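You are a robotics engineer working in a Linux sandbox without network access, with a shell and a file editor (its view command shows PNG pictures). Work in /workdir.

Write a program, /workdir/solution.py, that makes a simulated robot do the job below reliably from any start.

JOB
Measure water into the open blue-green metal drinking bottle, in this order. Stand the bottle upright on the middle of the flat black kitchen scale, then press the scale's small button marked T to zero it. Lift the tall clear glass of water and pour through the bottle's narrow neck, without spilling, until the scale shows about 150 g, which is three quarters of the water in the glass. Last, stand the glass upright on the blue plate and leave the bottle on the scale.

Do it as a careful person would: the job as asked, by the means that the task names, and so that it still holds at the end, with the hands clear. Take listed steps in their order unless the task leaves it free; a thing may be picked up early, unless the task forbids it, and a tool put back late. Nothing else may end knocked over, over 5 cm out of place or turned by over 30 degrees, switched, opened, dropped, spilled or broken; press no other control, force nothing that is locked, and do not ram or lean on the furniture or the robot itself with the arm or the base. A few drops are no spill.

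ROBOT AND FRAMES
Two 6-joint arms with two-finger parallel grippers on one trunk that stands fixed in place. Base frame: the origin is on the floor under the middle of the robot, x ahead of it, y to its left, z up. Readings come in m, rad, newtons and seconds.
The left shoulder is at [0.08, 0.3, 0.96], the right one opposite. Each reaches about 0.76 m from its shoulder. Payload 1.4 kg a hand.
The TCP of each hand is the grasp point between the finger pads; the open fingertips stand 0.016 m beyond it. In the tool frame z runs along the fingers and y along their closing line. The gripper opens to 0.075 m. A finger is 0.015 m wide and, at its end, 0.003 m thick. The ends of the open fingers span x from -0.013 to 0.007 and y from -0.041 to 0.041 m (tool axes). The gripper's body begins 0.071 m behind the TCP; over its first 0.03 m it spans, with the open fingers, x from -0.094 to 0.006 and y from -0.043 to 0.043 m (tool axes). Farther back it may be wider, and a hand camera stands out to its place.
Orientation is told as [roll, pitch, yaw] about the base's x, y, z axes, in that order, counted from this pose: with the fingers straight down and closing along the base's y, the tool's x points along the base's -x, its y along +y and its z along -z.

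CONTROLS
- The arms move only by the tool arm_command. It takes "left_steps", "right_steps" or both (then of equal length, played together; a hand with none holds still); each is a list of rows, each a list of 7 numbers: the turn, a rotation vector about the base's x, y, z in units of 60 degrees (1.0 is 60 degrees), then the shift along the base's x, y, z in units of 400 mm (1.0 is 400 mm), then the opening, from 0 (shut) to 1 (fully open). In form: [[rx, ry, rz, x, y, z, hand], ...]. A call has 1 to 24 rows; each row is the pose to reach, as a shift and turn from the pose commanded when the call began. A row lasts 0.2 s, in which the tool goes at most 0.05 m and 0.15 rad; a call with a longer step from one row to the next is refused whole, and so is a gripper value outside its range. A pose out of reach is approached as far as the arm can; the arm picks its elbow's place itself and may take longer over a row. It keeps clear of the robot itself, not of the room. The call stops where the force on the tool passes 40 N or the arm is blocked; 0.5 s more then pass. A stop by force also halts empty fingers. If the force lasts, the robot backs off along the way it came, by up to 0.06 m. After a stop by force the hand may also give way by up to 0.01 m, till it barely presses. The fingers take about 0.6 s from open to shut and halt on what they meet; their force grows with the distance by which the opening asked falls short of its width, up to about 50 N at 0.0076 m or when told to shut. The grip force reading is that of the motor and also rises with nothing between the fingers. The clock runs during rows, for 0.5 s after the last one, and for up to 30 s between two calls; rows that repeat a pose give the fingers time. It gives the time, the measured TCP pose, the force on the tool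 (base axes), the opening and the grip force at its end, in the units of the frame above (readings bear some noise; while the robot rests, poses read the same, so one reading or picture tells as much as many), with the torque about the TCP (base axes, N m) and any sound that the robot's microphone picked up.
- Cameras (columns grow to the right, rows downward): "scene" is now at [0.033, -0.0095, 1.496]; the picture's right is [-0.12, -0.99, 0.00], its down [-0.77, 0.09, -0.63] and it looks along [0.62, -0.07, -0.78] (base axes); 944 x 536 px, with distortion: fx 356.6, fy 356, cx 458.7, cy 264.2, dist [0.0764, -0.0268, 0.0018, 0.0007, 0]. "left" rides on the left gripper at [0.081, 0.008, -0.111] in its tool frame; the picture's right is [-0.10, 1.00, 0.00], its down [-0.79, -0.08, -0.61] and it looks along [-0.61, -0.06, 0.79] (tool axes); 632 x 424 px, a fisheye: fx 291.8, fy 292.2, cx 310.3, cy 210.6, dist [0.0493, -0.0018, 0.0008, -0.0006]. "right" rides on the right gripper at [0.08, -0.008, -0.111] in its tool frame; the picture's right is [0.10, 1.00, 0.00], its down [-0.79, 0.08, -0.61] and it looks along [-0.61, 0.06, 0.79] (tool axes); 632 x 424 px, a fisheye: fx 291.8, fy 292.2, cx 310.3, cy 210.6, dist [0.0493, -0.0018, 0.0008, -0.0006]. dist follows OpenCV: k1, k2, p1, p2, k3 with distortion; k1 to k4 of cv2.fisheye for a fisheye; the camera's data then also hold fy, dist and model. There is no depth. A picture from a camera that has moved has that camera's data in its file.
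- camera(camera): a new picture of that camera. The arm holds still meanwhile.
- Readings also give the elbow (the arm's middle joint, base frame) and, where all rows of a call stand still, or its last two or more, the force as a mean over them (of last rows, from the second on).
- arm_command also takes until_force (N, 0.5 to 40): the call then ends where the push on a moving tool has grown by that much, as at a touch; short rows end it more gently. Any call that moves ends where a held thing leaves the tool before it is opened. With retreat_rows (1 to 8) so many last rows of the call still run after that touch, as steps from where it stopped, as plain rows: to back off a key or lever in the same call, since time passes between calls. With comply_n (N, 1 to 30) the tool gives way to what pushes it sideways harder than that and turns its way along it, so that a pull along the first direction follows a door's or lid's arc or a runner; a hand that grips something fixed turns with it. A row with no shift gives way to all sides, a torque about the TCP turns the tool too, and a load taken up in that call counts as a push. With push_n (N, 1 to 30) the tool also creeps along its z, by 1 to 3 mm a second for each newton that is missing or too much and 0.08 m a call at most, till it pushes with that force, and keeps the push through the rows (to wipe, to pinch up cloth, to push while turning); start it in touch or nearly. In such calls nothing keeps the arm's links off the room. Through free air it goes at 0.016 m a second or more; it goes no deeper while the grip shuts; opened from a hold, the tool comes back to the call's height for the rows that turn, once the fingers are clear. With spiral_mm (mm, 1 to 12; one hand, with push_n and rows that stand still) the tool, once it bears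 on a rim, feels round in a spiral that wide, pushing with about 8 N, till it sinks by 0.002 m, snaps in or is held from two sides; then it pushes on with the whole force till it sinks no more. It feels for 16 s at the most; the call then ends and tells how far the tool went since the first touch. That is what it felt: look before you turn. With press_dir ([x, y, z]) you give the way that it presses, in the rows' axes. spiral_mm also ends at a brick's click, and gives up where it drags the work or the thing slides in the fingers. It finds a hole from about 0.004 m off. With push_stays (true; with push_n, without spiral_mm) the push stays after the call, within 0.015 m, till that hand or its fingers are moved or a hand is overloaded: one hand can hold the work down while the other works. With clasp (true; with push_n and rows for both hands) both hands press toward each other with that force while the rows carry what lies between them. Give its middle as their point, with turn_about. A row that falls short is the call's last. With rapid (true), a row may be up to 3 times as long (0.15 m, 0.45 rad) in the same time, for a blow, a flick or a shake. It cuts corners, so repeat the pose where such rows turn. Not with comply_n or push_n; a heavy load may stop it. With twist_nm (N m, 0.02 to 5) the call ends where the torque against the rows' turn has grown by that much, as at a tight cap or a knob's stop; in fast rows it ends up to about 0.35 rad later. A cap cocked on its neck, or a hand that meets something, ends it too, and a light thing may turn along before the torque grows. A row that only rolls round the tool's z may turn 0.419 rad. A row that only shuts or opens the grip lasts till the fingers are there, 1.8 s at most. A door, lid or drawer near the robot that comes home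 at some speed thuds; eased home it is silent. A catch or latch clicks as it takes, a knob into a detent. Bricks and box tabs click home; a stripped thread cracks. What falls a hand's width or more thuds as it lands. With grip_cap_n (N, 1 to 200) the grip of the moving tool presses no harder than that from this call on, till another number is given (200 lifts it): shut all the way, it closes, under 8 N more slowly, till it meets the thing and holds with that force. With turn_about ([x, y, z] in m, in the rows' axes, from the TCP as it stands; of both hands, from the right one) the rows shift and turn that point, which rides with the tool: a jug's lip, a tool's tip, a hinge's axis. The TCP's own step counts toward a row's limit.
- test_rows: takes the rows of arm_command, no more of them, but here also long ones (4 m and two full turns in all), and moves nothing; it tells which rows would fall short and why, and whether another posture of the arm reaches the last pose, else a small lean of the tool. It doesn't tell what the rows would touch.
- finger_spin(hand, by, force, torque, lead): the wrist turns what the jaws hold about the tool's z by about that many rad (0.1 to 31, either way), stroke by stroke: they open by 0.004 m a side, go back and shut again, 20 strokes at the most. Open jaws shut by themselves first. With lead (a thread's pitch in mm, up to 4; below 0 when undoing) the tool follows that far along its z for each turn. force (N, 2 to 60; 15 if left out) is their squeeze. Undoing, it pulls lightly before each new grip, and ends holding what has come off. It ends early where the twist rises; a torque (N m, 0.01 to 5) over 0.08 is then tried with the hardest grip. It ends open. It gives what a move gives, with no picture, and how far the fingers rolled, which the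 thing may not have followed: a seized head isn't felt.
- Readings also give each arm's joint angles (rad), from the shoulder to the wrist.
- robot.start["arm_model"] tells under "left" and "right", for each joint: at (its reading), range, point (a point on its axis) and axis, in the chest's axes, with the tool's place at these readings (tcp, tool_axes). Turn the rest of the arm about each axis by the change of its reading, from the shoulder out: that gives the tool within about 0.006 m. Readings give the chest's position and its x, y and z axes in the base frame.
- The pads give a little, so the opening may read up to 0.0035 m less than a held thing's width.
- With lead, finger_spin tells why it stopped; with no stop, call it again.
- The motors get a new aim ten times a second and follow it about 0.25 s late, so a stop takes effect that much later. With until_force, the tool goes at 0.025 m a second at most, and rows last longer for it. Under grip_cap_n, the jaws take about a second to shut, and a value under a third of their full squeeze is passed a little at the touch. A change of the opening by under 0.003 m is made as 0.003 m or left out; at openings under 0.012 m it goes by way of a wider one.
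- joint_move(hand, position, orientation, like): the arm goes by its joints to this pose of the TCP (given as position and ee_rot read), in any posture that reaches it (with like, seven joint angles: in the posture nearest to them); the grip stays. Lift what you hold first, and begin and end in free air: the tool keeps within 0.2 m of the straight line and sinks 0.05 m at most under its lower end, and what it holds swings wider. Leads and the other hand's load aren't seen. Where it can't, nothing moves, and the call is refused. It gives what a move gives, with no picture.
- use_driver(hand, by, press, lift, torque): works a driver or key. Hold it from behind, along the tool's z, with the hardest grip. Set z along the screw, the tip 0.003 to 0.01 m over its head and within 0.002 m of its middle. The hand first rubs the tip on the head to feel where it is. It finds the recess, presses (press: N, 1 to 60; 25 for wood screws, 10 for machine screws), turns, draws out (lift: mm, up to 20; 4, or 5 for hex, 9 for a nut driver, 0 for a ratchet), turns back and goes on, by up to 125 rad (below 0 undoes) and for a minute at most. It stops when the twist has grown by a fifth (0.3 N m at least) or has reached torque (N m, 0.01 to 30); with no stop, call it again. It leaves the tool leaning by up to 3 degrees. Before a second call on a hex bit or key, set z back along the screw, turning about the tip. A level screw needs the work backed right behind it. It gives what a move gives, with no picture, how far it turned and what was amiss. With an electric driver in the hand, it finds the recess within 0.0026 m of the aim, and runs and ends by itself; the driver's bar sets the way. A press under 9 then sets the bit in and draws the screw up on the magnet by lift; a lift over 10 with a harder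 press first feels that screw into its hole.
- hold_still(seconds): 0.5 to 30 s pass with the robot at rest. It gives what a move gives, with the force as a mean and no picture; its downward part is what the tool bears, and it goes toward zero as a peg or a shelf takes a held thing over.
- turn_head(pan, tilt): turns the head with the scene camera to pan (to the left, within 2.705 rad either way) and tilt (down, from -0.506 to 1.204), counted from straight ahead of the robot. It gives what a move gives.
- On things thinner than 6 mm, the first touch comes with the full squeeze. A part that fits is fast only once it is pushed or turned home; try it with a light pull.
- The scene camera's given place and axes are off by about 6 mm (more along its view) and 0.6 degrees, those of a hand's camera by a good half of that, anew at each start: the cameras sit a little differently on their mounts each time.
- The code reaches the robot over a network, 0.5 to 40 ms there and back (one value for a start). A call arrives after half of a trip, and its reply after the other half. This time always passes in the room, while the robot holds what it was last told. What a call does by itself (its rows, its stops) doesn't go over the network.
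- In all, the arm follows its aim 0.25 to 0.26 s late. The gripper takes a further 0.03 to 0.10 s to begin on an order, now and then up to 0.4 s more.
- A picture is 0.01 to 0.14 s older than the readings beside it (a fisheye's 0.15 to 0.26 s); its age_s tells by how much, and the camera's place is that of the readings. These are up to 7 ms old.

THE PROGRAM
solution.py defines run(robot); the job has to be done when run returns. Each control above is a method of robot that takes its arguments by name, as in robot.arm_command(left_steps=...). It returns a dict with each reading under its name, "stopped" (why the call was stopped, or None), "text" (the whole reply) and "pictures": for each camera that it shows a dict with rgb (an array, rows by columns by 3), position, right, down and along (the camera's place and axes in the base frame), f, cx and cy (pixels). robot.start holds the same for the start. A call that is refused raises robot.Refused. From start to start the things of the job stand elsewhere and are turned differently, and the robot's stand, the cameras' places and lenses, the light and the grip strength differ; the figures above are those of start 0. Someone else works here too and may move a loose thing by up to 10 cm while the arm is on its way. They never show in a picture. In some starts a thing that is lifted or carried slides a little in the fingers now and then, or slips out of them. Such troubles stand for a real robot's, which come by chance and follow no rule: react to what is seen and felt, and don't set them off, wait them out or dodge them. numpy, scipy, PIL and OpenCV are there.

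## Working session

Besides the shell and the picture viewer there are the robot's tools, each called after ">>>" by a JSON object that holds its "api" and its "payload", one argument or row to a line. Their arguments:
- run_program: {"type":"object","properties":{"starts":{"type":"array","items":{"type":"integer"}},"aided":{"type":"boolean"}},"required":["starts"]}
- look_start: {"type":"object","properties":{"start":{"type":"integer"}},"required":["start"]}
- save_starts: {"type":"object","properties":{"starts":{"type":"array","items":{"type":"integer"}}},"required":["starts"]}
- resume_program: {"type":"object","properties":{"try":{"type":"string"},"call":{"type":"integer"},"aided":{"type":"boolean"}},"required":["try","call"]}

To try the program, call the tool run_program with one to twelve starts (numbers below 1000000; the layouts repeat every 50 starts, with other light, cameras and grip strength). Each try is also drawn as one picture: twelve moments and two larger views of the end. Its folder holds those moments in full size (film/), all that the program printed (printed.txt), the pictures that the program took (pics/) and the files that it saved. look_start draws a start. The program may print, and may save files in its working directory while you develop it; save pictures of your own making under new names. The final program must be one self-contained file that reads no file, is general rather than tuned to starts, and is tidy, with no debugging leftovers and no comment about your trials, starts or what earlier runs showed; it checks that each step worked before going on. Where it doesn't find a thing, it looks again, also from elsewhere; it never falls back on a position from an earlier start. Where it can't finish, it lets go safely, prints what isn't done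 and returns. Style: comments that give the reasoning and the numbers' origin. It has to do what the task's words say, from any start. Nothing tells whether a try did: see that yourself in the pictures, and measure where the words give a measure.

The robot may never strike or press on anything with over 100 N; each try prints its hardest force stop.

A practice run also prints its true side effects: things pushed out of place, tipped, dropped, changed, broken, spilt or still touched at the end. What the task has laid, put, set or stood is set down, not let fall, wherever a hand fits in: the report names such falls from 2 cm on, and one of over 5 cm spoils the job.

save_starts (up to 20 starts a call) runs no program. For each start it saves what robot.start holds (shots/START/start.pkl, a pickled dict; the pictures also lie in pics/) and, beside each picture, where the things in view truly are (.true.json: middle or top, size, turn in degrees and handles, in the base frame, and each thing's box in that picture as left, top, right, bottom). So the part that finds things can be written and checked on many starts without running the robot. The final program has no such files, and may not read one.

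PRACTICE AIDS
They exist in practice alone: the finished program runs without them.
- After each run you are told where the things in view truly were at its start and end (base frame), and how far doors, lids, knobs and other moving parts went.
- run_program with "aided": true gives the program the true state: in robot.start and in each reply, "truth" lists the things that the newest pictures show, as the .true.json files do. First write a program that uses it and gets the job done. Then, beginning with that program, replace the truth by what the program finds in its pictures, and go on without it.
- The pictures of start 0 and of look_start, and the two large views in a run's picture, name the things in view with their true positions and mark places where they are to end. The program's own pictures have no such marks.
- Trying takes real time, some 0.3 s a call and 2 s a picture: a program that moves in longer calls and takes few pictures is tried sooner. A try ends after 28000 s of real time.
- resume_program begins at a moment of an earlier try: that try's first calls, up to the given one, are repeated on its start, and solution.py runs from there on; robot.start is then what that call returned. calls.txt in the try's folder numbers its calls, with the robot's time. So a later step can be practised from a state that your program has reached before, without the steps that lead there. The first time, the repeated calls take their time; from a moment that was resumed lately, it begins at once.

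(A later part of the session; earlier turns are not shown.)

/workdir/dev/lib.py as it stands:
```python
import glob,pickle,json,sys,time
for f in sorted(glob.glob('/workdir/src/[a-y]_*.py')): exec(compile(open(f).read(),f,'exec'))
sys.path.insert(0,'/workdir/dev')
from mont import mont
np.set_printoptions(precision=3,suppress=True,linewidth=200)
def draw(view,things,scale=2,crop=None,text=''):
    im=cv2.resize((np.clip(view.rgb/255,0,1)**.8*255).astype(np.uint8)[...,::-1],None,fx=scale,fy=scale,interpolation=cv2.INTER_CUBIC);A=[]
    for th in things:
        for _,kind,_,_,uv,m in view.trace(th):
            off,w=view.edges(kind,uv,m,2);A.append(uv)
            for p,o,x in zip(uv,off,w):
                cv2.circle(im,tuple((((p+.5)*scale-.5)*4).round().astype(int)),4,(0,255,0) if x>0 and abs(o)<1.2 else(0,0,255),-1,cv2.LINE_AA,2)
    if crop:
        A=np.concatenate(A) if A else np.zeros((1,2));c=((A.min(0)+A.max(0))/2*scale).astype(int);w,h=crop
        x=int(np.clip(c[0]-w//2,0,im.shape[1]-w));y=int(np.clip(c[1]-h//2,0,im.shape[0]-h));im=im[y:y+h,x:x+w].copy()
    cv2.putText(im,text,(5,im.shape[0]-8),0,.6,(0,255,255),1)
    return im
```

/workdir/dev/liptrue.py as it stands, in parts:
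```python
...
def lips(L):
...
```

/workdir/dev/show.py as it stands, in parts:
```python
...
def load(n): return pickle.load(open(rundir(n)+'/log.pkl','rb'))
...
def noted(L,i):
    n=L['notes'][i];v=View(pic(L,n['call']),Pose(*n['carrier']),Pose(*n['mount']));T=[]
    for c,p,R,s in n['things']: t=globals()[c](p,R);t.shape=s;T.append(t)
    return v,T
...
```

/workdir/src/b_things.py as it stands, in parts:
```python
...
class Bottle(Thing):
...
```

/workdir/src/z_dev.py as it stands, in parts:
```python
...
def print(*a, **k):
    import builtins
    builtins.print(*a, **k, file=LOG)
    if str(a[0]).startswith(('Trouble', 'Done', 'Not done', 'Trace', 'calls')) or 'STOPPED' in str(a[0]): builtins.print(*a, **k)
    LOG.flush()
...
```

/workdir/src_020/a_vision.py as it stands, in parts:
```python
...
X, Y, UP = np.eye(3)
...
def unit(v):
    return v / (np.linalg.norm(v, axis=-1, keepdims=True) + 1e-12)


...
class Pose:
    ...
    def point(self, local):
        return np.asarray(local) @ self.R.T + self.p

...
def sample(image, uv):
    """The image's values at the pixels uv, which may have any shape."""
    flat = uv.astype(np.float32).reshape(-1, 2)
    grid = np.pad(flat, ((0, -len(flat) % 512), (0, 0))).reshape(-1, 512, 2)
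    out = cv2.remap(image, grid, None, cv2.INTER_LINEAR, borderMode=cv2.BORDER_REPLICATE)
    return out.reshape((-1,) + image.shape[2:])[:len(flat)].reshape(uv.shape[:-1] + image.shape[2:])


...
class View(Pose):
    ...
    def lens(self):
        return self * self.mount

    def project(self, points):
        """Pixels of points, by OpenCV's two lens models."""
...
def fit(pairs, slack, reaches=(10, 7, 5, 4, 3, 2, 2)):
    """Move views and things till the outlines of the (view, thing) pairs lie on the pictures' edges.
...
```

```bash
cd /workdir; cat src/c_display.py src/d_arm.py src/z_dev.py; cat build.py
```

```text
# ---------------------------------------------------------------- the scale's display

# The display's type: 10 columns to a digit, in cells of 1.2 x 1.45 mm.
TYPE = """\
    ++         +        ++        ++          ++    +++++++     ++     ++++  ++    ++++      ++++
  ######    ####+    +######+  +######+     +###   ########   ######+ +########  +######+  +######
 ##+  ##+  #####+   +##+  ### +##+  ###     ####   ##+       ###  +#+       ###  ##+  +##  ##+  ###
 ##   +##  +  ##+    +    +##       +##    ##+##   ##        ##            +##   ##   +## +##   +##   ########
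 ##   +##     ##+         ##+      +##    ##  ##   ######+  +##+###+       ##    +##++##  +##   +##  ###  +###
+##   +##     ##+       +###     ####    ##   ##  +###+#### +#######+     ##+     #####+   ###++###  ##+   ###
+##   +##     ##+      ###+        +##+ +#+   ##        +## +##   +##    +##     ##+  ###   #######  ##    ###
+##   +##     ##      ###           +## #########+       ## +##   +##    ##+    ###   +##+      +## +##    ##+
 ##   ##+     ##     ##+      ###   ### +++++###+ +##   ###  ##   ###   +##     ###   +##+ #+   ##+  ##+  +##+
 #######   ######## #########  #######+      +##  +#######   +######    ###     +#######+  #######   +#######+
  +###+   +######## +#######+   +###+        +#+    +###+     +###+     +#+       +####     +###+      +++ ##+
                                                                                                      +    ##+
                                                                                                     ########
                                                                                                       +##+"""


@functools.cache
def numeral(grams):
    """The ink of a reading, centred on 56 x 21 mm at two pixels to the mm."""
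    ink = np.array([[' +#'.index(c) for c in row.ljust(111)] for row in TYPE.splitlines()], np.float32)
    digits = [ink[:, 10 * int(digit):][:, :10] for digit in str(grams)]
    line = np.hstack(digits + [0 * ink[:, :5], ink[:, 100:]])
    wide, high = np.array([2.4, 2.9]) * (0.928 if grams > 99 else 1)  # three digits are shrunk to fit
    place = np.array([[wide, 0, 56 - wide * (line.shape[1] - 1) / 2], [0, high, 21 - high * 6.5]])
    return cv2.GaussianBlur(cv2.warpAffine(line, place, (113, 43)), (0, 0), 0.8)


class Display(Pose):
    def outline(self, eye):
        return [('light', polygon(CORNERS * [0.0125, 0.0304, 0], 0.002))]


def read_display(view, scale):
    """The grams that the scale shows, or None where they cannot be made out."""
    display = Display(scale.point(scale.display), scale.R)
    view.aim([display], 20)
    if fit([(view, display)], {display: [0.005] * 3 + [0.05] * 3}, (8, 5, 3, 2, 2))[0] < 0.6:
        return None
    x, y = np.mgrid[23:-24:-1, 58:-59:-1] * 0.0005
    grey = sample(view.rgb.mean(2), view.project(display.point(np.stack([x + 0.0004, y, 0 * x], -1))))
    ink = 1 - grey / cv2.GaussianBlur(cv2.dilate(grey, np.ones((11, 11))), (0, 0), 3)  # shadows divide out
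    scores = [cv2.matchTemplate(ink, numeral(grams), cv2.TM_CCOEFF_NORMED).max() for grams in range(300)]
    read_display.dbg = np.sort(scores)[::-1][:2]  #DBG
    return int(np.argmax(scores)) if max(scores) > 0.8 else None


# ---------------------------------------------------------------- the arms

# Balls (x, y, z, radius in the tool frame) round the camera, its bracket, the gripper and the wrist.
HAND = np.array([(0.088, 0, -0.117, 0.024), (0.04, 0, -0.12, 0.025), (-0.044, 0, -0.115, 0.045),
                 (-0.044, 0, -0.18, 0.04), (-0.08, 0.03, -0.085, 0.018), (-0.08, -0.03, -0.085, 0.018),
                 (-0.01, 0.035, -0.08, 0.018), (-0.01, -0.035, -0.08, 0.018)])
FLIP = np.diag([-1, 1, -1])  # the tool's axes at a roll, pitch and yaw of zero
FREE, CAREFUL = 0.2, 0.08  # top speeds in m/s; turns go at three times as many rad/s
# Measured for each joint, the third being a dummy: N m for each rad that it gives, rad that it
# trails, and rad by which its reading is typically off.
STIFFNESS = np.array([80, 62, 80, 62, 9.3, 10, 10])
FRICTION = np.array([0.004, 0.007, 0, 0.007, 0.008, 0.005, 0.005])
MISREADING = np.array([0.01, 0.015, 0, 0.02, 0.03, 0.03, 0.03])
STRETCH = 0.511  # from shoulder to wrist with the elbow still 16 degrees bent; straighter, it jerks


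def crowding(tool, things):
    """A cost that rises as the hand comes within 2 cm of the worktop or of the things."""
    balls = tool.point(HAND[:, :3])
    gaps = [balls[:, 2] - COUNTER]
    for thing in things:
        offset = balls - thing.p
        gaps.append(np.hypot(np.maximum(np.hypot(*offset[:, :2].T) - thing.radius, 0),
                             np.maximum(offset[:, 2] - thing.height, 0)))
    return float((np.maximum(1 - (np.array(gaps) - HAND[:, 3]).min(1) / 0.02, 0) ** 2).sum())


class Arm:
    """One arm, its camera, and what it holds."""

    def __init__(self, robot, side):
        self.robot, self.side, self.sign = robot, side, 1 if side == 'left' else -1
        self.readings = robot.start
        self.shoulder = np.array([0.06, 0.3 * self.sign, 0.96])  # where the first joint's axis is level with the second
        self.jaws = 1.0
        self.parked = False
        self.error = np.zeros(10)  # the share of each cause of misreading
        self.mount = None  # the camera's pose in the tool frame
        self.load, self.hold, self.width = None, None, 0  # the held thing, its pose in the tool frame, the opening
        self.aim = None  # the commanded pose, while it is known
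        self.borne = 0  # the weight that it allows for
        self.trail = np.zeros(7)  # rad by which friction keeps each joint behind it

    def reading(self, name):
        return np.array(self.readings[f'{self.side}_{name}'])

    def read_pose(self):
        return Pose(self.reading('position'), Rotation.from_euler('xyz', self.reading('ee_rot')).as_matrix() @ FLIP)

    def jacobian(self, swing=0):
        """The tool's shift and turn for each rad of each joint, once the joints have turned on by swing."""
        model = self.robot.start['arm_model'][self.side]
        link, joints, angles = Pose(), [], self.reading('joint angles') + swing - model['at']
        for point, axis, angle in zip(np.array(model['point']), np.array(model['axis']), angles):
            joints.append((link.point(point), link.R @ axis))
            link = link * Pose(point - turn(angle * axis) @ point, turn(angle * axis))
        return np.array([np.r_[np.cross(axis, link.point(model['tcp']) - point), axis] for point, axis in joints]).T

    def causes(self):
        """What each misread joint does to the tool, and the head camera's 6 mm of error in placing things."""
        return np.c_[self.jacobian() * MISREADING, np.eye(6, 3) * 0.006]

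    def pose(self):
        return self.read_pose().nudged(self.causes() @ self.error)

    def learn(self, true):
        self.error = np.linalg.pinv(self.causes()) @ true.beyond(self.read_pose())

    def toward(self, point):
        return bearing(point - self.shoulder)

    def posture(self, tool):
        """For a pose as the motors read it: the wrist's way out, its span from the shoulder, and its bend.

        Lengths are those of the arm model: shoulder, elbow and first wrist joint bend in one upright
        plane, and that plane holds the wrist's centre.
        """
        upper, fore, link = 0.264, 0.252, 0.074
        wrist = tool.point([-0.044, 0, -0.167]) - self.shoulder
        ahead = heading(bearing(wrist))
        slope = np.arctan2(tool.R[2, 2], tool.R[:, 2] @ ahead)
        x, z = wrist @ ahead - 0.02 - link * np.cos(slope), wrist[2] - link * np.sin(slope)
        span = np.hypot(x, z)
        elbow = np.arccos(np.clip((span ** 2 + fore ** 2 - upper ** 2) / (2 * span * fore), -1, 1))
        return wrist * [1, 1, 0], span, np.arctan2(z, x) - elbow - slope

    def strain(self, tool):
        """A cost that rises as the arm nears its limits and soars where a pose is out of reach."""
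        out, span, bend = self.posture(tool.nudged(-self.causes() @ self.error))
        aside = np.arcsin(abs(np.cross(unit(out), tool.R[:, 2])[2]))  # far aside, the hand meets its own shoulder
        nearness = [(span - 0.49) / 0.02, (0.13 - span) / 0.04, (0.11 - size(out)) / 0.05, (aside / DEG - 35) / 20,
                    (bend / DEG - 85) / 17, (-57 - bend / DEG) / 17]  # each is 1 at a limit
        return float((np.maximum(nearness, 0) ** 2).sum())

    def plan(self, move):
        """The pose to command for a move. It leads the tool, as the joints give under a load and trail by friction.

        A full glass pulls the stretched arm some 5 cm under its command.
        """
        pose, weight = self.read_pose(), self.load.weight if self.load else 0
        sag = self.borne * self.jacobian()[2] / STIFFNESS
        midway = self.jacobian(sag / 2)
        self.aim = self.aim or pose.nudged(midway @ (sag + np.clip(self.trail, -FRICTION, FRICTION)))
        trail = np.linalg.pinv(midway, 0.003) @ self.aim.beyond(pose) - sag
        swing = np.clip(np.linalg.pinv(self.jacobian(), 0.003) @ move, -0.5, 0.5)
        sag = weight * self.jacobian(swing)[2] / STIFFNESS
        # A joint that is to turn first has its slack taken up; the shoulder's grows with the load.
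        slack = FRICTION + 0.15 * np.abs(sag) * np.eye(7)[1] - np.sign(swing) * trail
        self.trail, self.borne = trail + np.tanh(swing / 0.004) * np.maximum(slack, 0), weight
        goal = pose.nudged(move).nudged(self.jacobian(swing + sag / 2) @ (sag + self.trail))
        out, span, _ = self.posture(goal)
        return goal.shifted(-max(span - STRETCH, 0) * unit(out))

    def glide(self, goal, speed, rest):
        """Go to the commanded pose in rows that ease in and out."""
        drive = goal.beyond(self.aim)
        seconds = np.pi / 2 * max(size(drive[:3]), size(drive[3:]) / 3) / speed
        count = int(np.clip(np.ceil(seconds / 0.2), 1, 24 - rest))
        shares = list((1 - np.cos(np.pi * np.arange(1, count + 1) / count)) / 2) + [1] * rest
        row = np.r_[drive[3:] / (60 * DEG), drive[:3] / 0.4]
        self.arrive(goal, self.robot.arm_command(**{self.side + '_steps': [(share * row).tolist() + [self.jaws]
                                                                            for share in shares]}))

    def hop(self, goal):
        """Go to the commanded pose by the joints. That is brisk, so short hops keep the water calm."""
        start, drive = self.aim, goal.beyond(self.aim)
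        count = int(max(size(drive[:3]) / 0.02, size(drive[3:]) / (4 * DEG))) + 1
        for k in range(1, count + 1):
            aim = start.nudged(drive * k / count)
            self.arrive(aim, self.robot.joint_move(
                hand=self.side, position=aim.p.tolist(), like=self.reading('joint angles').tolist(),
                orientation=Rotation.from_matrix(aim.R @ FLIP).as_euler('xyz').tolist()))

    def arrive(self, aim, readings):
        """Take in a move's readings, and see that it went through and that the load is still there."""
        self.readings, self.parked = readings, False
        reset = readings['stopped'] or 'out of reach' in readings['text']  # the robot chose its own aim
        self.aim = aim if self.load and not reset else None
        if self.load and self.reading('opening') < self.width - 0.004:
            name, self.load, self.aim, self.borne = self.load.name, None, None, 0
            raise Trouble(f'the {name} slipped out of the fingers')
        if self.load:
            self.load.become(self.pose() * self.hold)
        if readings['stopped']:
            raise Trouble(readings['stopped'])

    def step(self, shift=np.zeros(3), spin=np.zeros(3), speed=CAREFUL, rest=1):
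        """Move the tool by this much."""
        before, first = self.read_pose(), len(CALLS)  #DBG
        goal = self.plan(np.r_[shift, spin])
        STEPS.append((first, self.side, self.load.weight if self.load else 0, np.r_[shift, spin], (before.p, before.R), (goal.p, goal.R), self.jacobian() @ (self.borne * self.jacobian()[2] / STIFFNESS)))  #DBG
        if self.load and self.load.weight > 2:  # under such a load arm_command takes the sag for a block
            with contextlib.suppress(self.robot.Refused):
                return self.hop(goal)
            print(' REFUSED', len(CALLS))  #DBG
        self.glide(goal, speed, rest)

    def check_grip(self):
        """Follow the load where it has slid in the fingers."""
        view = self.look()
        self.hold = self.hold * Pose(self.load.slide(view) * UP)
        self.load.become(self.pose() * self.hold)
        note('grip', view, [self.load], [], self, True)  #DBG

    def miss(self, target):
        """The shift and turn that bring the load to the target, or the tool if there is no load."""
        pose, target = self.pose(), target * self.hold.inverse() if self.load else target
        return target.p - pose.p, unturn(target.R @ pose.R.T)

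    def go(self, target, within=0.01, speed=CAREFUL, stride=0.08):
        """Go to the target in strides, asking again for what is still missing. Tells whether that got there."""
        tries = 0
        while tries < 6:
            shift, spin = self.miss(target)
            if size(shift) < within and size(spin) < max(5 * within, 0.8 * DEG):
                return True
            share = min(1, stride / max(size(shift), size(spin) / 3))
            tries += 1 if share == 1 else 0.3
            self.step(share * shift, share * spin, speed)
            if self.load:
                self.check_grip()
        print(' short', self.miss(target)[0] * 1000, self.miss(target)[1] / DEG)  #DBG
        return False

    def travel(self, target, within=0.015):
        return self.go(target, within, FREE, 0.3)

    def sink(self, target, patience):
        """Go down over the target till something clicks or bears the hand.

        The force reading is mostly friction, so touch is told by the tool no longer following. Friction
        can also hold it for a step or two, so a halt well above the target has to last twice as long.
        """
        pace, halted = 0.004, 0
        self.dbg = []  #DBG
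        for _ in range(30):
            (shift, spin), before = self.miss(target), self.pose().p[2]
            steer = not halted and shift[2] < -pace  # what may be in touch is not to be dragged
            self.step(steer * shift * [1, 1, 0] - pace * UP, steer * spin)
            halted = halted + 1 if before - self.pose().p[2] < pace / 3 else 0
            gap = -self.miss(target)[0][2]
            self.dbg.append(round(gap * 1000))  #DBG
            if self.readings.get('heard') == 'click' or halted >= patience * (1 if gap < 2 * pace else 2):
                print(' sank', self.dbg, self.readings.get('heard', ''))  #DBG
                return
        raise Trouble('the hand met nothing on its way down')

    def grip(self, jaws):
        self.jaws = jaws
        self.step(rest=3)

    def park(self):
        """Beside the shoulder, short of the worktop and out of the head camera's view."""
        self.travel(Pose(self.shoulder * [1, 1, 0] + [0.19, 0.1 * self.sign, COUNTER + 0.17],
                         attitude(0.45 * self.sign, 25 * DEG)), 0.03)
        self.parked = True

    def back_off(self):
        """Draw the fingers straight back, clear of what stands between them, as far as the arm allows."""
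        pose = self.pose()
        ways = [pose.shifted(back * (0.2 * UP - heading(bearing(pose.R[:, 2])))) for back in (0.12, 0.09, 0.06)]
        self.go(next((way for way in ways if self.strain(way) < 1), ways[-1]), 0.012, stride=0.06)

    def calibrate(self):
        """The camera sits a few millimetres off its stated place; the fingers in its picture tell how."""
        picture = self.robot.camera(camera=self.side)['pictures'][self.side]
        stated = self.read_pose().inverse() * camera_pose(picture)
        fingers, trials = Fingers(self.reading('opening')), []
        for offset in grid(0.003, 0.003, 0.003):
            for depth in (-0.005, 0, 0.005):
                view = View(picture, Pose(offset + depth * UP), stated) if not trials else copy.copy(trials[0][1])
                view.become(Pose(offset + depth * UP))
                trials.append((fit([(view, fingers)], {view: [0.004] * 3 + [0.005] * 3}, (6, 4, 3, 2))[0], view))
        share, view = max(trials, key=lambda trial: trial[0])
        self.mount = view.lens if share > 0.6 else stated
        print(self.side, 'mount', round(share, 2), view.p * 1000, unturn(view.R) / DEG)  #DBG
        return share > 0.6

    def look(self):
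        """A picture from the hand at rest."""
        time.sleep(0.25)  # a picture is up to that much older than the readings
        return View(self.robot.camera(camera=self.side)['pictures'][self.side], self.pose(), self.mount)

    def look_past(self):
        """The same with the gripper and its load masked out."""
        view = self.look()
        for finger in Fingers(self.reading('opening')).hulls():
            view.hide(view.point(finger))
        view.hide(view.point([(x, y, z) for x, z in ((0.008, -0.045), (-0.03, -0.1)) for y in (-0.06, 0, 0.06)]))
        if self.load:
            view.hide(self.load.point(np.concatenate([circle(self.load.radius + 0.002, share * self.load.height, 16)[0]
                                                      for share in (0.1, 0.4, 0.7, 1)])))
        return view


# ================================================================ development only
import pickle, traceback, os, time
np.set_printoptions(precision=1, suppress=True, linewidth=200)
NOTES, CALLS, STEPS, TROUBLES, MAX_TROUBLES, T0 = [], [], [], [], 6, time.time()
LOG = open('notes.txt', 'w')
def print(*a, **k):
    import builtins
    builtins.print(*a, **k, file=LOG)
    if str(a[0]).startswith(('Trouble', 'Done', 'Not done', 'Trace', 'calls')) or 'STOPPED' in str(a[0]): builtins.print(*a, **k)
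    LOG.flush()
NAMES = {'bottle': 'drinking bottle', 'glass': 'tall glass', 'scale': 'kitchen scale', 'blue plate': 'side plate'}
def _pack(r):
    r = dict(r)
    if r.get('pictures'):
        r['pictures'] = {k: {**p, 'rgb': cv2.imencode('.png', p['rgb'], [cv2.IMWRITE_PNG_COMPRESSION, 1])[1]} for k, p in r['pictures'].items()}
    return r
def _unpack(r):
    r = dict(r)
    if r.get('pictures'):
        r['pictures'] = {k: {**p, 'rgb': cv2.imdecode(p['rgb'], 1)} for k, p in r['pictures'].items()}
    return r
def true_foot(thing, call=-1):
    c = [t for t in (CALLS[call][2].get('truth') or []) if t['name'] == NAMES.get(getattr(thing, 'name', ''))]
    if not c: return None
    t = min(c, key=lambda t: size(np.array(t['centre']) - thing.p))
    return np.array(t['centre']), t.get('tilt')
def note(tag, view, things, shares, arm=None, brief=False):
    k = max(i for i, c in enumerate(CALLS) if c[0] == 'camera')
    NOTES.append(dict(tag=tag, call=k, cam=CALLS[k][1]['camera'], carrier=(view.p.copy(), view.R.copy()), mount=(view.mount.p, view.mount.R),
                      things=[(type(t).__name__, t.p.copy(), t.R.copy(), t.shape.copy()) for t in things],
                      hold=(arm.hold.p, arm.hold.R) if arm is not None and arm.hold is not None else None))
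    o = f'{len(NOTES) - 1} c{k} {tag} ' + str([s if isinstance(s, list) else round(float(s), 2) for s in shares]).replace(' ', '')
    if arm is not None and not brief: e = arm.causes() @ arm.error; o += f' err{e[:3] * 1000}{e[3:] / DEG}'
    if arm is not None and arm.load:
        arm.load.become(arm.pose() * arm.hold)
        things = [t for t in things if t is not arm.load][:0 if brief else 1] + [arm.load]
    for t in things:
        tr = true_foot(t, k)
        if tr: o += f' {t.name[:2]}{(t.point(t.height / 2 * UP) - tr[0]) * 1000}' + (f't{t.tilt / DEG:.1f}/{tr[1]}' if tr[1] or t.tilt > .005 else '')
    if tag == 'grip': o += f' {getattr(things[-1], "dbg", "")}'
    LOG.write(o.replace('[ ', '[').replace('  ', ' ').replace('  ', ' ') + '\n')
class Recorder:
    def __init__(self, robot, old=None, upto=0):
        self.robot, self.old, self.upto = robot, old, upto
        self.Refused = robot.Refused if robot else KeyError
        self.start = _unpack(old[0][2]) if old else robot.start
        CALLS.append(('start', {}, _pack(self.start)))
    def __getattr__(self, name):
        def call(**kw):
            k = len(CALLS)
            if k <= self.upto:
                assert self.old[k][0] == name, (k, self.old[k][0], name)
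                CALLS.append(self.old[k]); return _unpack(self.old[k][2])
            t0 = time.time(); r = getattr(self.robot, name)(**kw); r['wall'] = time.time() - t0
            CALLS.append((name, kw, _pack(r)))
            if r.get('stopped'): print(f'c{k} STOPPED', r['stopped'])
            return r
        return call
_run = run
def run(robot):
    old, upto = None, 0
    if REPLAY: old, upto = pickle.load(open(f'/workdir/runs/{REPLAY[0]}/log.pkl', 'rb'))['calls'], REPLAY[1]
    try: _run(Recorder(robot, old, upto))
    except SystemExit: pass
    except Exception: print(traceback.format_exc()[-700:])
    finally:
        pickle.dump(dict(calls=CALLS, notes=NOTES, steps=STEPS), open('log.pkl', 'wb')); print('calls', len(CALLS), 'wall', round(sum(c[2].get('wall', 0) for c in CALLS)), 'began', time.strftime('%H:%M:%S', time.gmtime(T0)), 'ended', time.strftime('%H:%M:%S', time.gmtime()))
import glob,sys
src=''.join(open(f).read() for f in sorted(glob.glob('/workdir/src/[a-y]_*.py')))
if sys.argv[1:]==['final']:
    src=''.join(l for l in src.splitlines(True) if '#DBG' not in l)
else:
    src+=''.join(open(f).read() for f in sorted(glob.glob('/workdir/src/z*.py')))+f"REPLAY = {(sys.argv[1],int(sys.argv[2])) if sys.argv[1:] else None}\n"
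open('/workdir/solution.py','w').write(src);compile(src,'s','exec');print(len(src.splitlines()),'lines')
```

```bash
cd /workdir; cat dev/liptrue.py dev/lip.py dev/show.py dev/st.py; ls runs | tail -30
```

```text
import sys;sys.path.insert(0,'/workdir/dev')
from show import *
np.set_printoptions(precision=1,suppress=True,linewidth=200)
def tr(L,k,name): 
    T=[t for t in L['calls'][k][2].get('truth',[]) if t['name']==name];return T[0] if T else None
def lips(L):
    out=[]
    for i,n in enumerate(L['notes']):
        if n['tag']=='grip' and n['cam']=='right':
            g=Pose(*n['things'][0][1:3]);t=tr(L,n['call'],'tall glass');b=tr(L,n['call'],'drinking bottle')
            if not t or not b: continue
            B=[m for m in L['notes'][:i] if m['tag']=='sight' and m['things'][0][0]=='Bottle'][-1]['things'][0][1]
            ax=g.R[:,2];left=unit(ax*[1,1,0]);ahead=np.cross(left,UP);down=unit(-UP+ax*ax[2]);F=np.array([ahead,left,UP])
            est=g.point(.15*UP)+.031*down-(B+.195*UP);true=np.array(t['centre'])+.075*ax+.031*down-(np.array(b['centre'])+.0975*UP)
            out.append((n['call'],g.tilt/DEG,t.get('tilt'),F@est*1000,F@true*1000,t))
    return out
if __name__=='__main__':
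  for run in sys.argv[1:]:
    O=lips(load(run));o=run.ljust(6);top=np.argmax([x[1] for x in O])
    for want in(45,57,67,73,77,81):
        c=min(O[:top+1],key=lambda x:abs(x[1]-want));o+=f' {want}:'+str(np.round(c[4]-c[3]).astype(int)).replace('  ',' ').replace('[ ','[').ljust(11)
    print(o,'true@75',np.mean([x[4] for x in O if x[1]>66],0))
  print(O[top][5])
import sys;sys.path.insert(0,'/workdir/dev')
from show import *
def watchpose(L,i):
    """left view refitted on the bottle"""
    v,T=noted(L,i);b=[n for n in L['notes'][:i] if n['tag']=='sight' and n['things'][0][0]=='Bottle'][-1]['things'][0];B=Bottle(b[1],b[2]);return v,T[0],B
def lipview(L,i,W=310,H=330,mm=.3,tag=''):
    v,S,B=watchpose(L,i);c=B.point(.195*UP);d=unit((c-v.lens.p)*[1,1,0]);r=np.cross(d,UP)
    gx,gy=np.meshgrid((np.arange(W)-W*.4)*mm/1000,(H*.62-np.arange(H))*mm/1000)
    im=cv2.remap(v.rgb,v.project(c+gx[...,None]*r+gy[...,None]*UP).astype(np.float32),None,cv2.INTER_CUBIC)
    im=(np.clip(im/255,0,1)**.7*255).astype(np.uint8)[...,::-1].copy()
    for x in(-22.3,0,22.3): cv2.drawMarker(im,(int(W*.4+x/mm),int(H*.62)),(0,0,255),0,6)
    cv2.putText(im,f"{tag} c{L['notes'][i]['call']}",(5,20),0,.6,(0,0,255),1);return im
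if __name__=='__main__':
    o=[]
    for a in sys.argv[2:]:
        run,cs=a.split(':');L=load(run);W=[i for i,n in enumerate(L['notes']) if n['tag']=='weigh']
        o+=[lipview(L,W[int(c)],tag=run) for c in cs.split(',')]
    mont(o,int(sys.argv[1]))
import sys;sys.path.insert(0,'/workdir/dev')
from lib import *
import os
def rundir(n):
    n=str(n).split('s');return glob.glob(f'/workdir/runs/{int(n[0]):03d}_start'+(n[1] if n[1:] else '*'))[0]
def load(n): return pickle.load(open(rundir(n)+'/log.pkl','rb'))
def pic(L,k):
    p=L['calls'][k][2]['pictures'][L['calls'][k][1]['camera']];return {**p,'rgb':cv2.imdecode(p['rgb'],1)}
def noted(L,i):
    n=L['notes'][i];v=View(pic(L,n['call']),Pose(*n['carrier']),Pose(*n['mount']));T=[]
    for c,p,R,s in n['things']: t=globals()[c](p,R);t.shape=s;T.append(t)
    return v,T
if __name__=='__main__':
    cols,scale=int(sys.argv[1]),float(sys.argv[2]);o=[];cache={}
    for a in sys.argv[3:]:   # run:note[r]
        r,i=a.split(':');L=cache.setdefault(r,None) or load(r);cache[r]=L;raw=i.endswith('r');i=int(i.rstrip('r'))
        v,T=noted(L,i);tx=f"{a} {L['notes'][i]['tag']}"
        if v.fisheye: o.append(draw(v,[] if raw else T,1,None,tx))
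        else:
            im=draw(v,[] if raw else T,2);c=(v.project(np.mean([t.p for t in T],0)+[0,0,.06])*2).astype(int)
            x=int(np.clip(c[0]-316,0,im.shape[1]-632));y=int(np.clip(c[1]-212,0,im.shape[0]-424));im=im[y:y+424,x:x+632].copy();cv2.putText(im,tx,(5,415),0,.6,(0,255,255),1);o.append(im)
    mont(o,cols,scale=scale)
import sys;sys.path.insert(0,'/workdir/dev')
from show import *
def r0(x): return '['+' '.join(str(int(round(v))) for v in x)+']'
def rp(r,s): return Pose(r[s+'_position'],Rotation.from_euler('xyz',r[s+'_ee_rot']).as_matrix()@FLIP)
def steps(L,a=0,b=9999,name='tall glass',only=None):
    C=L['calls'];S=L['steps']
    for i,(k,side,w,ask,before,goal,lead) in enumerate(S):
        if not a<=k<b or k>=len(C): continue
        e=k
        while e+1<min(len(C),S[i+1][0] if i+1<len(S) else 1e9) and C[e+1][0] in('joint_move','arm_command'): e+=1
        r=C[e][2];now=rp(r,side);got=now.beyond(Pose(*before));lag=Pose(*goal).beyond(now);T=[t for t in r.get('truth',[]) if t['name']==name]
        print(k,side[0],f'w{w:.1f}',f'h{e-k+1}' if C[k][0]=='joint_move' else f"n{len(C[k][1][side+'_steps'])}",'ask',r0(ask[:3]*1000),r0(ask[3:]/DEG),'err',r0((got-ask)[:3]*1000),r0((got-ask)[3:]/DEG),'unf',r0((lag-lead)[:3]*1000),f"q3 {r[side+'_joint angles'][3]:.2f}",(r0(np.array(T[0]['centre'])*1000)+f"t{T[0].get('tilt')}") if T else '','STOP' if r['stopped'] else '','OOR' if 'out of reach' in r['text'] else '',r.get('heard',''))
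if __name__=='__main__': steps(load(sys.argv[1]),int(sys.argv[2]),int(sys.argv[3]),*sys.argv[4:])
012_start4
012_start5
013_start1
014_start0
014_start32
014_start4
014_start6
015_start0
016_start0
017_start0
018_start0
019_start0
020_start0
020_start17
020_start32
020_start4
021_start0
022_start0
023_start0
023_start32
023_start4
023_start8
024_start1
024_start10
024_start11
024_start2
024_start3
024_start5
024_start7
024_start9
```

```bash
cd /workdir; python3 dev/liptrue.py 23s0 23s4 23s8 23s32 24s1 24s2 24s3 24s5 24s7 24s9 24s10 24s11 20s17; grep -h '^pour' runs/023*/notes.txt runs/024*/notes.txt; python3 dev/lip.py 5 24s7:4,6,8,10,12 23s0:4,6,8,10,12 24s3:4,6,8,10,12
```

```text
23s0   45:[2 1 3]     57:[3 3 2]     67:[4 2 2]     73:[4 3 1]     77:[4 3 1]     81:[6 5 3]     true@75 [ 4.6 -2.6 31.4]
23s4   45:[-1 3 1]    57:[1 2 1]     67:[2 2 1]     73:[3 2 5]     77:[3 2 1]     81:[1 3 0]     true@75 [ 2.8 -3.3 19.7]
23s8   45:[1 -2 -2]   57:[1 -2 2]    67:[1 -1 1]    73:[1 -1 2]    77:[1 -1 3]    81:[2 0 2]     true@75 [ 1.9 -6.7 19.3]
23s32  45:[0 6 7]     57:[2 5 1]     67:[3 3 1]     73:[3 3 1]     77:[3 3 3]     81:[2 4 0]     true@75 [ 2.4 -1.9 27.1]
24s1   45:[1 -1 0]    57:[2 0 1]     67:[2 -1 1]    73:[3 0 1]     77:[3 0 2]     81:[3 0 1]     true@75 [ 2.6 -5.  19.6]
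24s2   45:[1 1 2]     57:[2 2 1]     67:[3 2 2]     73:[3 2 2]     77:[3 1 2]     81:[4 2 1]     true@75 [ 2.7 -3.1 20.6]
24s3   45:[3 3 0]     57:[3 2 1]     67:[4 -1 1]    73:[4 -1 2]    77:[4 -1 2]    81:[6 3 0]     true@75 [ 4.1 -5.2 20.1]
24s5   45:[2 2 6]     57:[4 4 5]     67:[5 3 1]     73:[5 3 0]     77:[5 3 0]     81:[5 7 1]     true@75 [ 5.  -1.  21.4]
24s7   45:[2 1 4]     57:[5 2 3]     67:[2 4 2]     73:[3 4 3]     77:[3 5 2]     81:[5 8 2]     true@75 [ 3.6  0.3 32.7]
24s9   45:[-3 3 3]    57:[1 3 3]     67:[0 1 1]     73:[1 2 2]     77:[1 1 2]     81:[2 2 0]     true@75 [ 1.2 -3.5 21.3]
24s10  45:[4 3 1]     57:[8 7 0]     67:[8 2 0]     73:[9 2 0]     77:[9 2 0]     81:[10 4 -1]   true@75 [ 8.5 -2.4 17.6]
24s11  45:[1 3 3]     57:[2 2 3]     67:[4 3 0]     73:[4 3 0]     77:[4 3 0]     81:[3 2 1]     true@75 [ 3.7 -2.  18.3]
20s17  45:[5 10 0]    57:[7 11 4]    67:[7 7 2]     73:[8 7 1]     77:[8 10 0]    81:[10 9 -2]   true@75 [ 7.6  2.3 16.9]
{'name': 'tall glass', 'centre': [0.596, -0.062, 1.153], 'size': [0.064, 0.062, 0.15], 'yaw': 34.0, 'tilt': 82, 'foot_top_z': [1.109, 1.197]}
pour [  0. -10.] 1.74
pour [ 0. 10.] 0.56
pour [ 0. 25.] 0.0
pour [ 0. 25.] 0.0
pour [ 0. 25.] 0.0
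pour [ 0. 25.] 0.0
pour [ 0. 25.] 0.0
pour [ 0. 25.] 0.02
pour [ 0. 25.] 0.11
pour [ 0. 15.] 0.35
pour [  0. -10.] 1.85
pour [ 0. 25.] 0.0
```

View /workdir/pics/m.png

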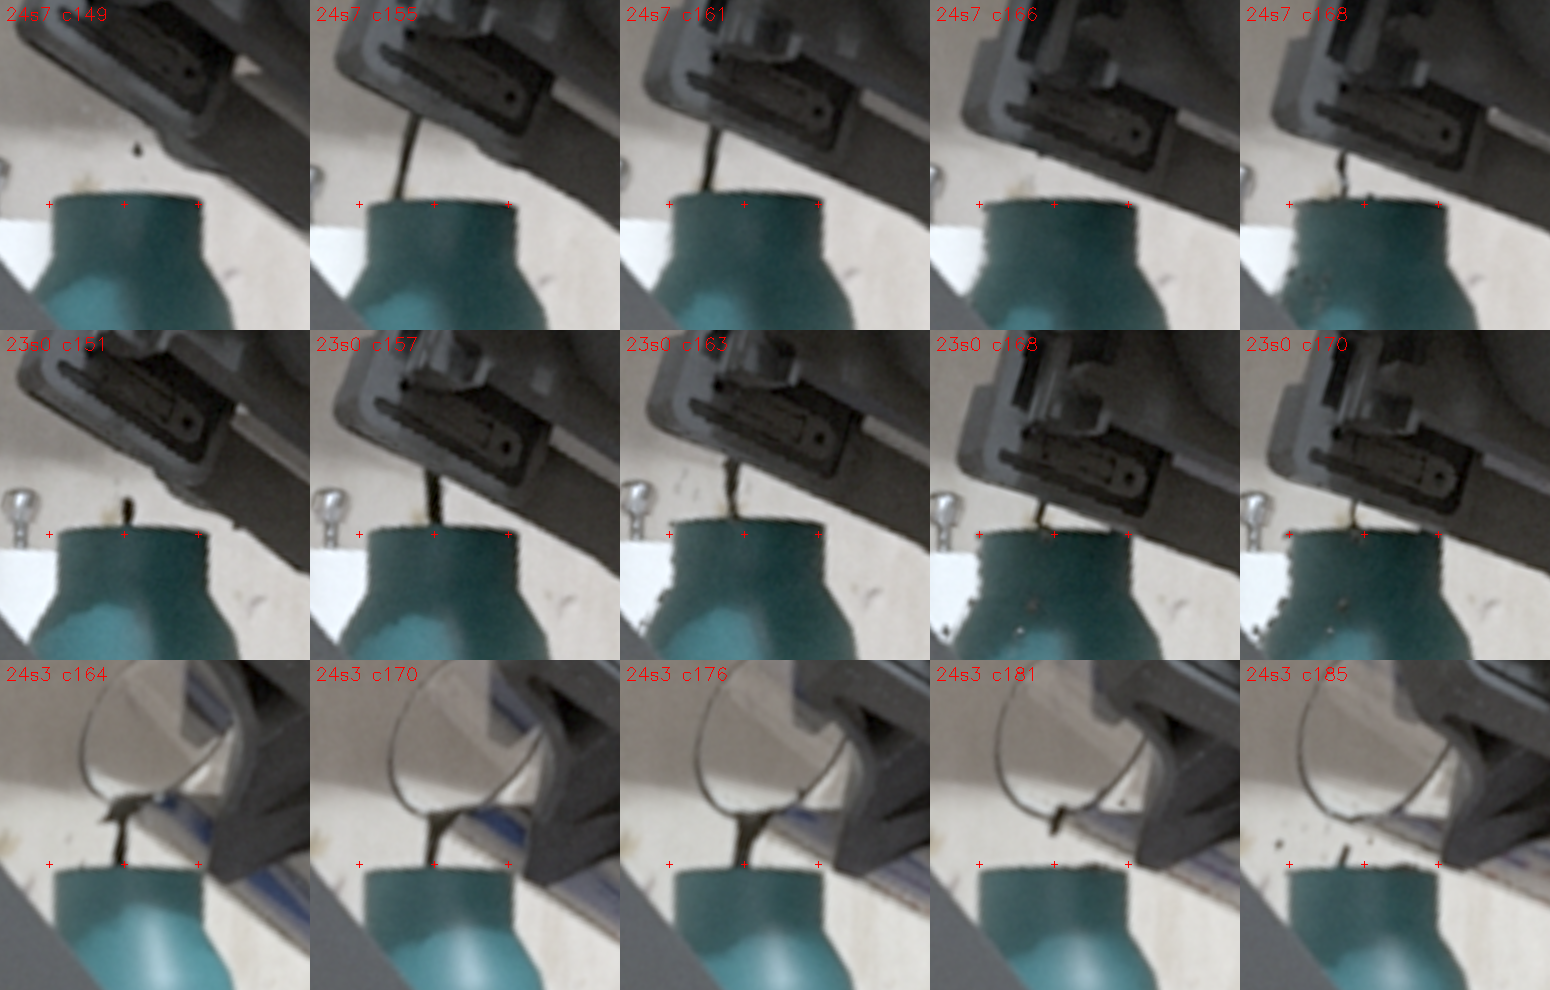

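```bash
cd /workdir; cat > dev/stream.py <<'EOF'
import sys;sys.path.insert(0,'/workdir/dev')
from liptrue import *
def streams(run):
    L=load(run);O=lips(L);out=[]
    for i,n in enumerate(L['notes']):
        if n['tag']!='weigh' or n['hold'] is None: continue
        o=[x for x in O if x[0]<n['call']]
        if not o or o[-1][1]<62: continue
        o=o[-1]
        v,T=noted(L,i);b=[m for m in L['notes'][:i] if m['tag']=='sight' and m['things'][0][0]=='Bottle'][-1]['things'][0];B=Bottle(b[1],b[2])
        fit([(v,B)],{B:[.005]*3+[0,0,0]},(7,5,3,2,2))
        c=B.point(.195*UP);d=unit((c-v.lens.p)*[1,1,0]);l=np.cross(UP,d)
        x=np.arange(-30,30.1,.5);z=np.arange(2,7.1,1.)
        g=sample(v.rgb.mean(2),v.project(c+x[None,:,None]*l/1000+z[:,None,None]*UP/1000))
        g=np.log(g+20);k=10
        r=np.minimum(g[:,:-2*k],g[:,2*k:])-g[:,k:-k];r=np.sort(r,0)[1];j=np.argmax(r)
        gl=[m for m in L['notes'][:i] if m['tag']=='grip' and m['cam']=='right'][-1];ax=gl['things'][0][2][:,2];left=unit(ax*[1,1,0]);ahead=np.cross(left,UP)
        if r[j]>.35:
            w=np.clip(r[max(0,j-8):j+9]-r[j]/2,0,None);xs=(x[k:-k][max(0,j-8):j+9]*w).sum()/w.sum()
            out.append((o[1],xs,r[j],ahead@l,left@l,o[4],(w>0).sum()*.5))
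    return out
if __name__=='__main__':
  for run in sys.argv[1:]:
    S=streams(run)
    print(run.ljust(6),f'a{S[0][3]:.2f} l{S[0][4]:.2f} h{S[0][5][2]:.0f}' if S else '',' '.join(f"{t:.0f}:{x:.0f}({(x-a*p[0]-l*p[1])/l:.0f})w{w:.0f}" for t,x,r,a,l,p,w in S))
EOF
python3 dev/stream.py 23s0 23s4 23s8 23s32 24s1 24s2 24s3 24s5 24s7 24s9 24s10 24s11 20s17
```

```text
23s0   a0.68 l0.73 h36 67:2(-0)w2 69:8(8)w3 71:2(2)w4 73:4(5)w2 75:5(8)w2 77:7(9)w2 77:5(7)w2 77:4(6)w2 79:3(4)w2
23s4   a0.75 l0.66 h24 67:4(5)w2 69:1(0)w3 71:-0(0)w3 73:1(1)w2 75:6(8)w4 77:3(4)w2 77:1(1)w2 79:-1(2)w2 81:1(3)w3
23s8   a0.83 l0.56 h19 69:-1(-0)w2 71:-2(1)w2 73:-4(-2)w3 75:-7(-4)w4 77:-1(4)w2
23s32  a0.68 l0.73 h32 65:4(5)w2 67:6(7)w2 69:9(11)w2 71:6(8)w4 73:4(4)w2 75:6(7)w3 77:7(12)w2 79:6(7)w2
24s1   a0.76 l0.65 h21 67:-2(0)w2 69:1(4)w2 71:1(4)w3 73:0(2)w4 75:-1(1)w2 77:1(4)w2 77:-2(-1)w2 79:0(2)w4
24s2   a0.76 l0.65 h23 67:-3(-4)w2 69:2(3)w2 71:6(7)w3 73:4(4)w2 75:2(3)w2 77:3(5)w2 81:1(2)w2
24s3   a0.76 l0.65 h24 67:3(7)w3 69:2(4)w2 71:3(7)w2 73:1(4)w2 75:2(5)w4 77:-0(1)w2 79:6(6)w2
24s5   a0.74 l0.67 h22 67:4(4)w2 69:8(6)w3 71:6(5)w2 73:5(2)w2 75:5(6)w2 77:6(5)w2 77:12(15)w2 79:5(2)w2 80:6(2)w2
24s7   a0.69 l0.73 h35 69:11(11)w2 71:13(16)w2 73:11(14)w2 75:12(15)w2 77:10(11)w2 77:8(9)w2 77:8(9)w2
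24s9   a0.76 l0.65 h23 67:0(2)w2 69:3(7)w2 71:6(12)w3 73:3(7)w2 75:5(10)w2 77:2(5)w2 77:-2(-1)w3 79:4(6)w2 81:1(3)w2 81:0(2)w2
24s10  a0.74 l0.67 h20 69:-2(-9)w2 71:-1(-10)w2 73:1(-5)w3 75:1(-5)w3 77:-0(-7)w3 79:-0(-8)w3 79:-3(-12)w2
24s11  a0.81 l0.59 h19 69:3(0)w2 71:6(5)w4 73:4(3)w3 75:5(5)w3 77:6(6)w3 77:4(2)w2 77:4(2)w2 79:1(2)w2 81:4(7)w3
20s17  a0.81 l0.58 h11 77:11(4)w2
```

```bash
cd /workdir; for r in 024_start7 024_start10 023_start32; do grep -nE 'tilt (69|71|73)' runs/$r/notes.txt | cut -c1-200; done
```

```text
58: tilt 69.0/68.9 miss[-0.4 -0.1  2.5] 48 c151 grip [] gl[8.4 -3.8 -1.5]t68.9/69 (0.67, 0.67, 0.0)
60: tilt 71.0/71.4 miss[ 0.7  0.1 -1. ] 50 c154 grip [] gl[8.5 -3.1 -1. ]t71.4/71 (0.72, 0.72, 0.0)
62: tilt 73.0/73.1 miss[ 0.4 -0.3  0.8] 52 c157 grip [] gl[7.5 -1.7 -2.4]t73.1/73 (0.74, 0.74, 0.0)
64: tilt 69.0/69.1 miss[0.8 0.6 0.7] 54 c165 grip [] gl[-12. 3.2 -0.1]t69.1/66 (0.45, 0.45, -1.0)
66: tilt 71.0/70.6 miss[ 0.1 -1.   0.1] 56 c168 grip [] gl[-11.9 2. 0.5]t70.6/68 (0.4, 0.39, 5.5)
68: tilt 73.0/73.2 miss[0.3 0.1 1.6] 58 c171 grip [] gl[-12.6 2.8 0.5]t73.2/70 (0.43, 0.43, -1.0)
104: tilt 69.0/68.8 miss[ 0.4 -0.4  3.2] 88 c240 grip [] gl[2.5 3.4 -1.2]t68.8/69 (0.49, 0.49, 1.0)
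106: tilt 71.0/71.2 miss[ 0.4  0.3 -2.8] 90 c243 grip [] gl[2.7 2.7 -5.8]t71.2/71 (0.49, 0.49, 1.0)
108: tilt 73.0/73.1 miss[ 0.4 -0.8 -6.2] 92 c246 grip [] gl[2.5 3.8 -0.3]t73.1/73 (0.55, 0.55, 0.5)
```

```bash
cd /workdir; python3 dev/show.py 2 1.2 24s7:50r 24s10:56r 23s32:90r 24s10:56; sed -n 20,66p runs/024_start10/notes.txt | cut -c1-170
```

```text
15 c54 survey [[0.82,0.18],[0.98,0.15],[0.99,0.46],[0.91,0.39]] bl[-3.6 8. 0. ] bo[-5.3 8.1 0.5] gl[-5.2 7.1 0. ]
press [ 0. 40.  0.] 0.36
16 c58 follow [0.49,0.28] sc[-5.1 8.1 0. ]
17 c61 sight [0.74,0.8] err[-1. 13.5 -11.5][2.8 0.5 0.9] sc[-4.9 8. 0. ] bo[-7.6 9.3 0.5]
18 c63 sight [0.62,0.61] err[-1.2 13.6 -11.6][2.9 0.7 0.7] sc[-4.9 8. 0. ] bo[-8.2 9.1 0.5]
 sank [17, 11, 8, 7, 5, 3] click
watch 0.05
19 c76 sight [0.93,0.75] err[ 1.5 4.2 -12.5][1.4 1.1 0.8] bo[-5.3 8.1 0.5] sc[-3.9 7.9 0. ]
20 c77 weigh [0.0] sc[-4.9 8. 0. ]
pick glass yaw off 0 cost 0.45
21 c79 follow [0.91,0.21] gl[-5.2 7.1 0. ]
22 c80 sight [0.97,0.93] err[-15.1 8.3 19.8][-1.8 -5.3 1.7] gl[-5.2 7.1 0. ] bo[-5.3 8.9 0.5]
23 c84 follow [0.91,0.17] gl[-5.2 7.1 0. ]
24 c85 sight [0.82,0.86] err[-13.8 9.1 19.2][-2. -5.2 2. ] gl[-5.2 7.1 0. ] bo[-4.8 8.6 0.5]
25 c87 sight [0.81,0.85] err[-14.4 8.4 19.4][-2. -5.2 1.8] gl[-5.2 7.1 0. ] bo[-5.1 8. 0.5]
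26 c89 sight [0.75,0.87] err[-13.4 8.9 17.6][-2. -4.5 2. ] gl[-5.2 7.1 0. ] bo[-4.8 8.6 0.5]
27 c98 grip [] gl[-6.8 7. 0.7] (0.8, 0.8, -0.5)
28 c99 follow [0.98] bo[-5.9 8.3 0.5]
pour [ 0. 25.] 0.0
29 c104 grip [] gl[-5. 6.4 2.4]t2.0/2 (0.57, 0.57, -1.0)
30 c109 grip [] gl[-4.1 7. 3.4]t2.8/2 (0.6, 0.6, -0.5)
31 c113 grip [] gl[-4. 6.9 5.3]t1.0/1 (0.68, 0.68, -1.0)
32 c118 grip [] gl[-5.9 8.5 5.9]t0.4/1 (0.72, 0.72, -0.5)
33 c119 sight [0.97,0.0] err[-14.3 10.3 16.7][-3.1 -5.1 1.7] bo[-5.3 8.1 0.5] gl[-4.6 8.7 2.8]t1.0/1
34 c124 grip [] gl[-6.6 9.7 3.5]t13.5/12 (0.71, 0.71, -1.0)
35 c128 grip [] gl[-7.1 9.3 3.1]t24.4/23 (0.59, 0.59, -0.5)
36 c129 sight [0.82,0.85] err[-13.1 5.6 13.2][-1.1 -5.1 1.4] bo[-5.3 8.1 0.5] gl[-6.2 5.3 -2.6]t22.7/23
37 c134 grip [] gl[-7.2 4.1 -1. ]t35.8/36 (0.67, 0.67, -0.5)
38 c138 grip [] gl[-8. 4. -0.6]t44.2/45 (0.6, 0.6, -0.5)
39 c139 sight [0.85,0.82] err[-12.7 7.1 13. ][-0.3 -4.8 1.3] bo[-5.3 8.1 0.5] gl[-8. 4.2 -2.6]t44.3/45
40 c143 grip [] gl[-8.2 2.2 -0.4]t56.1/56 (0.6, 0.6, 0.5)
41 c145 grip [] gl[-10.2 -1.2 0.3]t57.3/56 (0.56, 0.56, 1.0)
42 c146 sight [0.94,0.78] err[-13.3 11.1 12.5][0.2 -4.6 1.5] bo[-5.3 8.1 0.5] gl[-11. 1.1 0. ]t57.2/54
43 c148 grip [] gl[-10.2 0.2 0.2]t56.3/54 (0.48, 0.48, -1.0)
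44 c150 grip [] gl[-10.7 0.6 1.2]t56.6/54 (0.45, 0.45, -1.0)
45 c151 sight [0.94,0.78] err[-13.3 11.5 11.7][0.2 -4.4 1.5] bo[-5.3 8.1 0.5] gl[-10.8 1.1 0.4]t56.6/54
 tilt 60.0/59.3 miss[0.7 0.2 0.3] 46 c153 grip [] gl[-12.3 3.2 -0.3]t59.3/57 (0.47, 0.41, 5.5)
47 c154 weigh [0.0] gl[-12.3 3.2 -0.3]t59.3/57
 tilt 63.0/63.0 miss[ 0.8 -1.8 -1.9] 48 c156 grip [] gl[-12.3 3.3 0.5]t63.0/60 (0.45, 0.32, 5.5)
49 c157 weigh [0.0] gl[-12.3 3.3 0.5]t63.0/60
 tilt 65.0/65.2 miss[ 0.2 -0.1 -2.3] 50 c159 grip [] gl[-12.2 2.4 0.3]t65.2/62 (0.44, 0.36, 5.0)
51 c160 weigh [0.0] gl[-12.2 2.4 0.3]t65.2/62
 tilt 67.0/66.8 miss[2.  0.7 0.6] 52 c162 grip [] gl[-12.4 3.4 0.5]t66.8/64 (0.46, 0.46, 0.0)
53 c163 weigh [0.0] gl[-12.4 2.4 0.5]t66.8/64
 tilt 69.0/69.1 miss[0.8 0.6 0.7] 54 c165 grip [] gl[-12. 3.2 -0.1]t69.1/66 (0.45, 0.45, -1.0)
55 c166 weigh [7.0] gl[-12. 3.2 -0.1]t69.1/66
 tilt 71.0/70.6 miss[ 0.1 -1.   0.1] 56 c168 grip [] gl[-11.9 2. 0.5]t70.6/68 (0.4, 0.39, 5.5)
```

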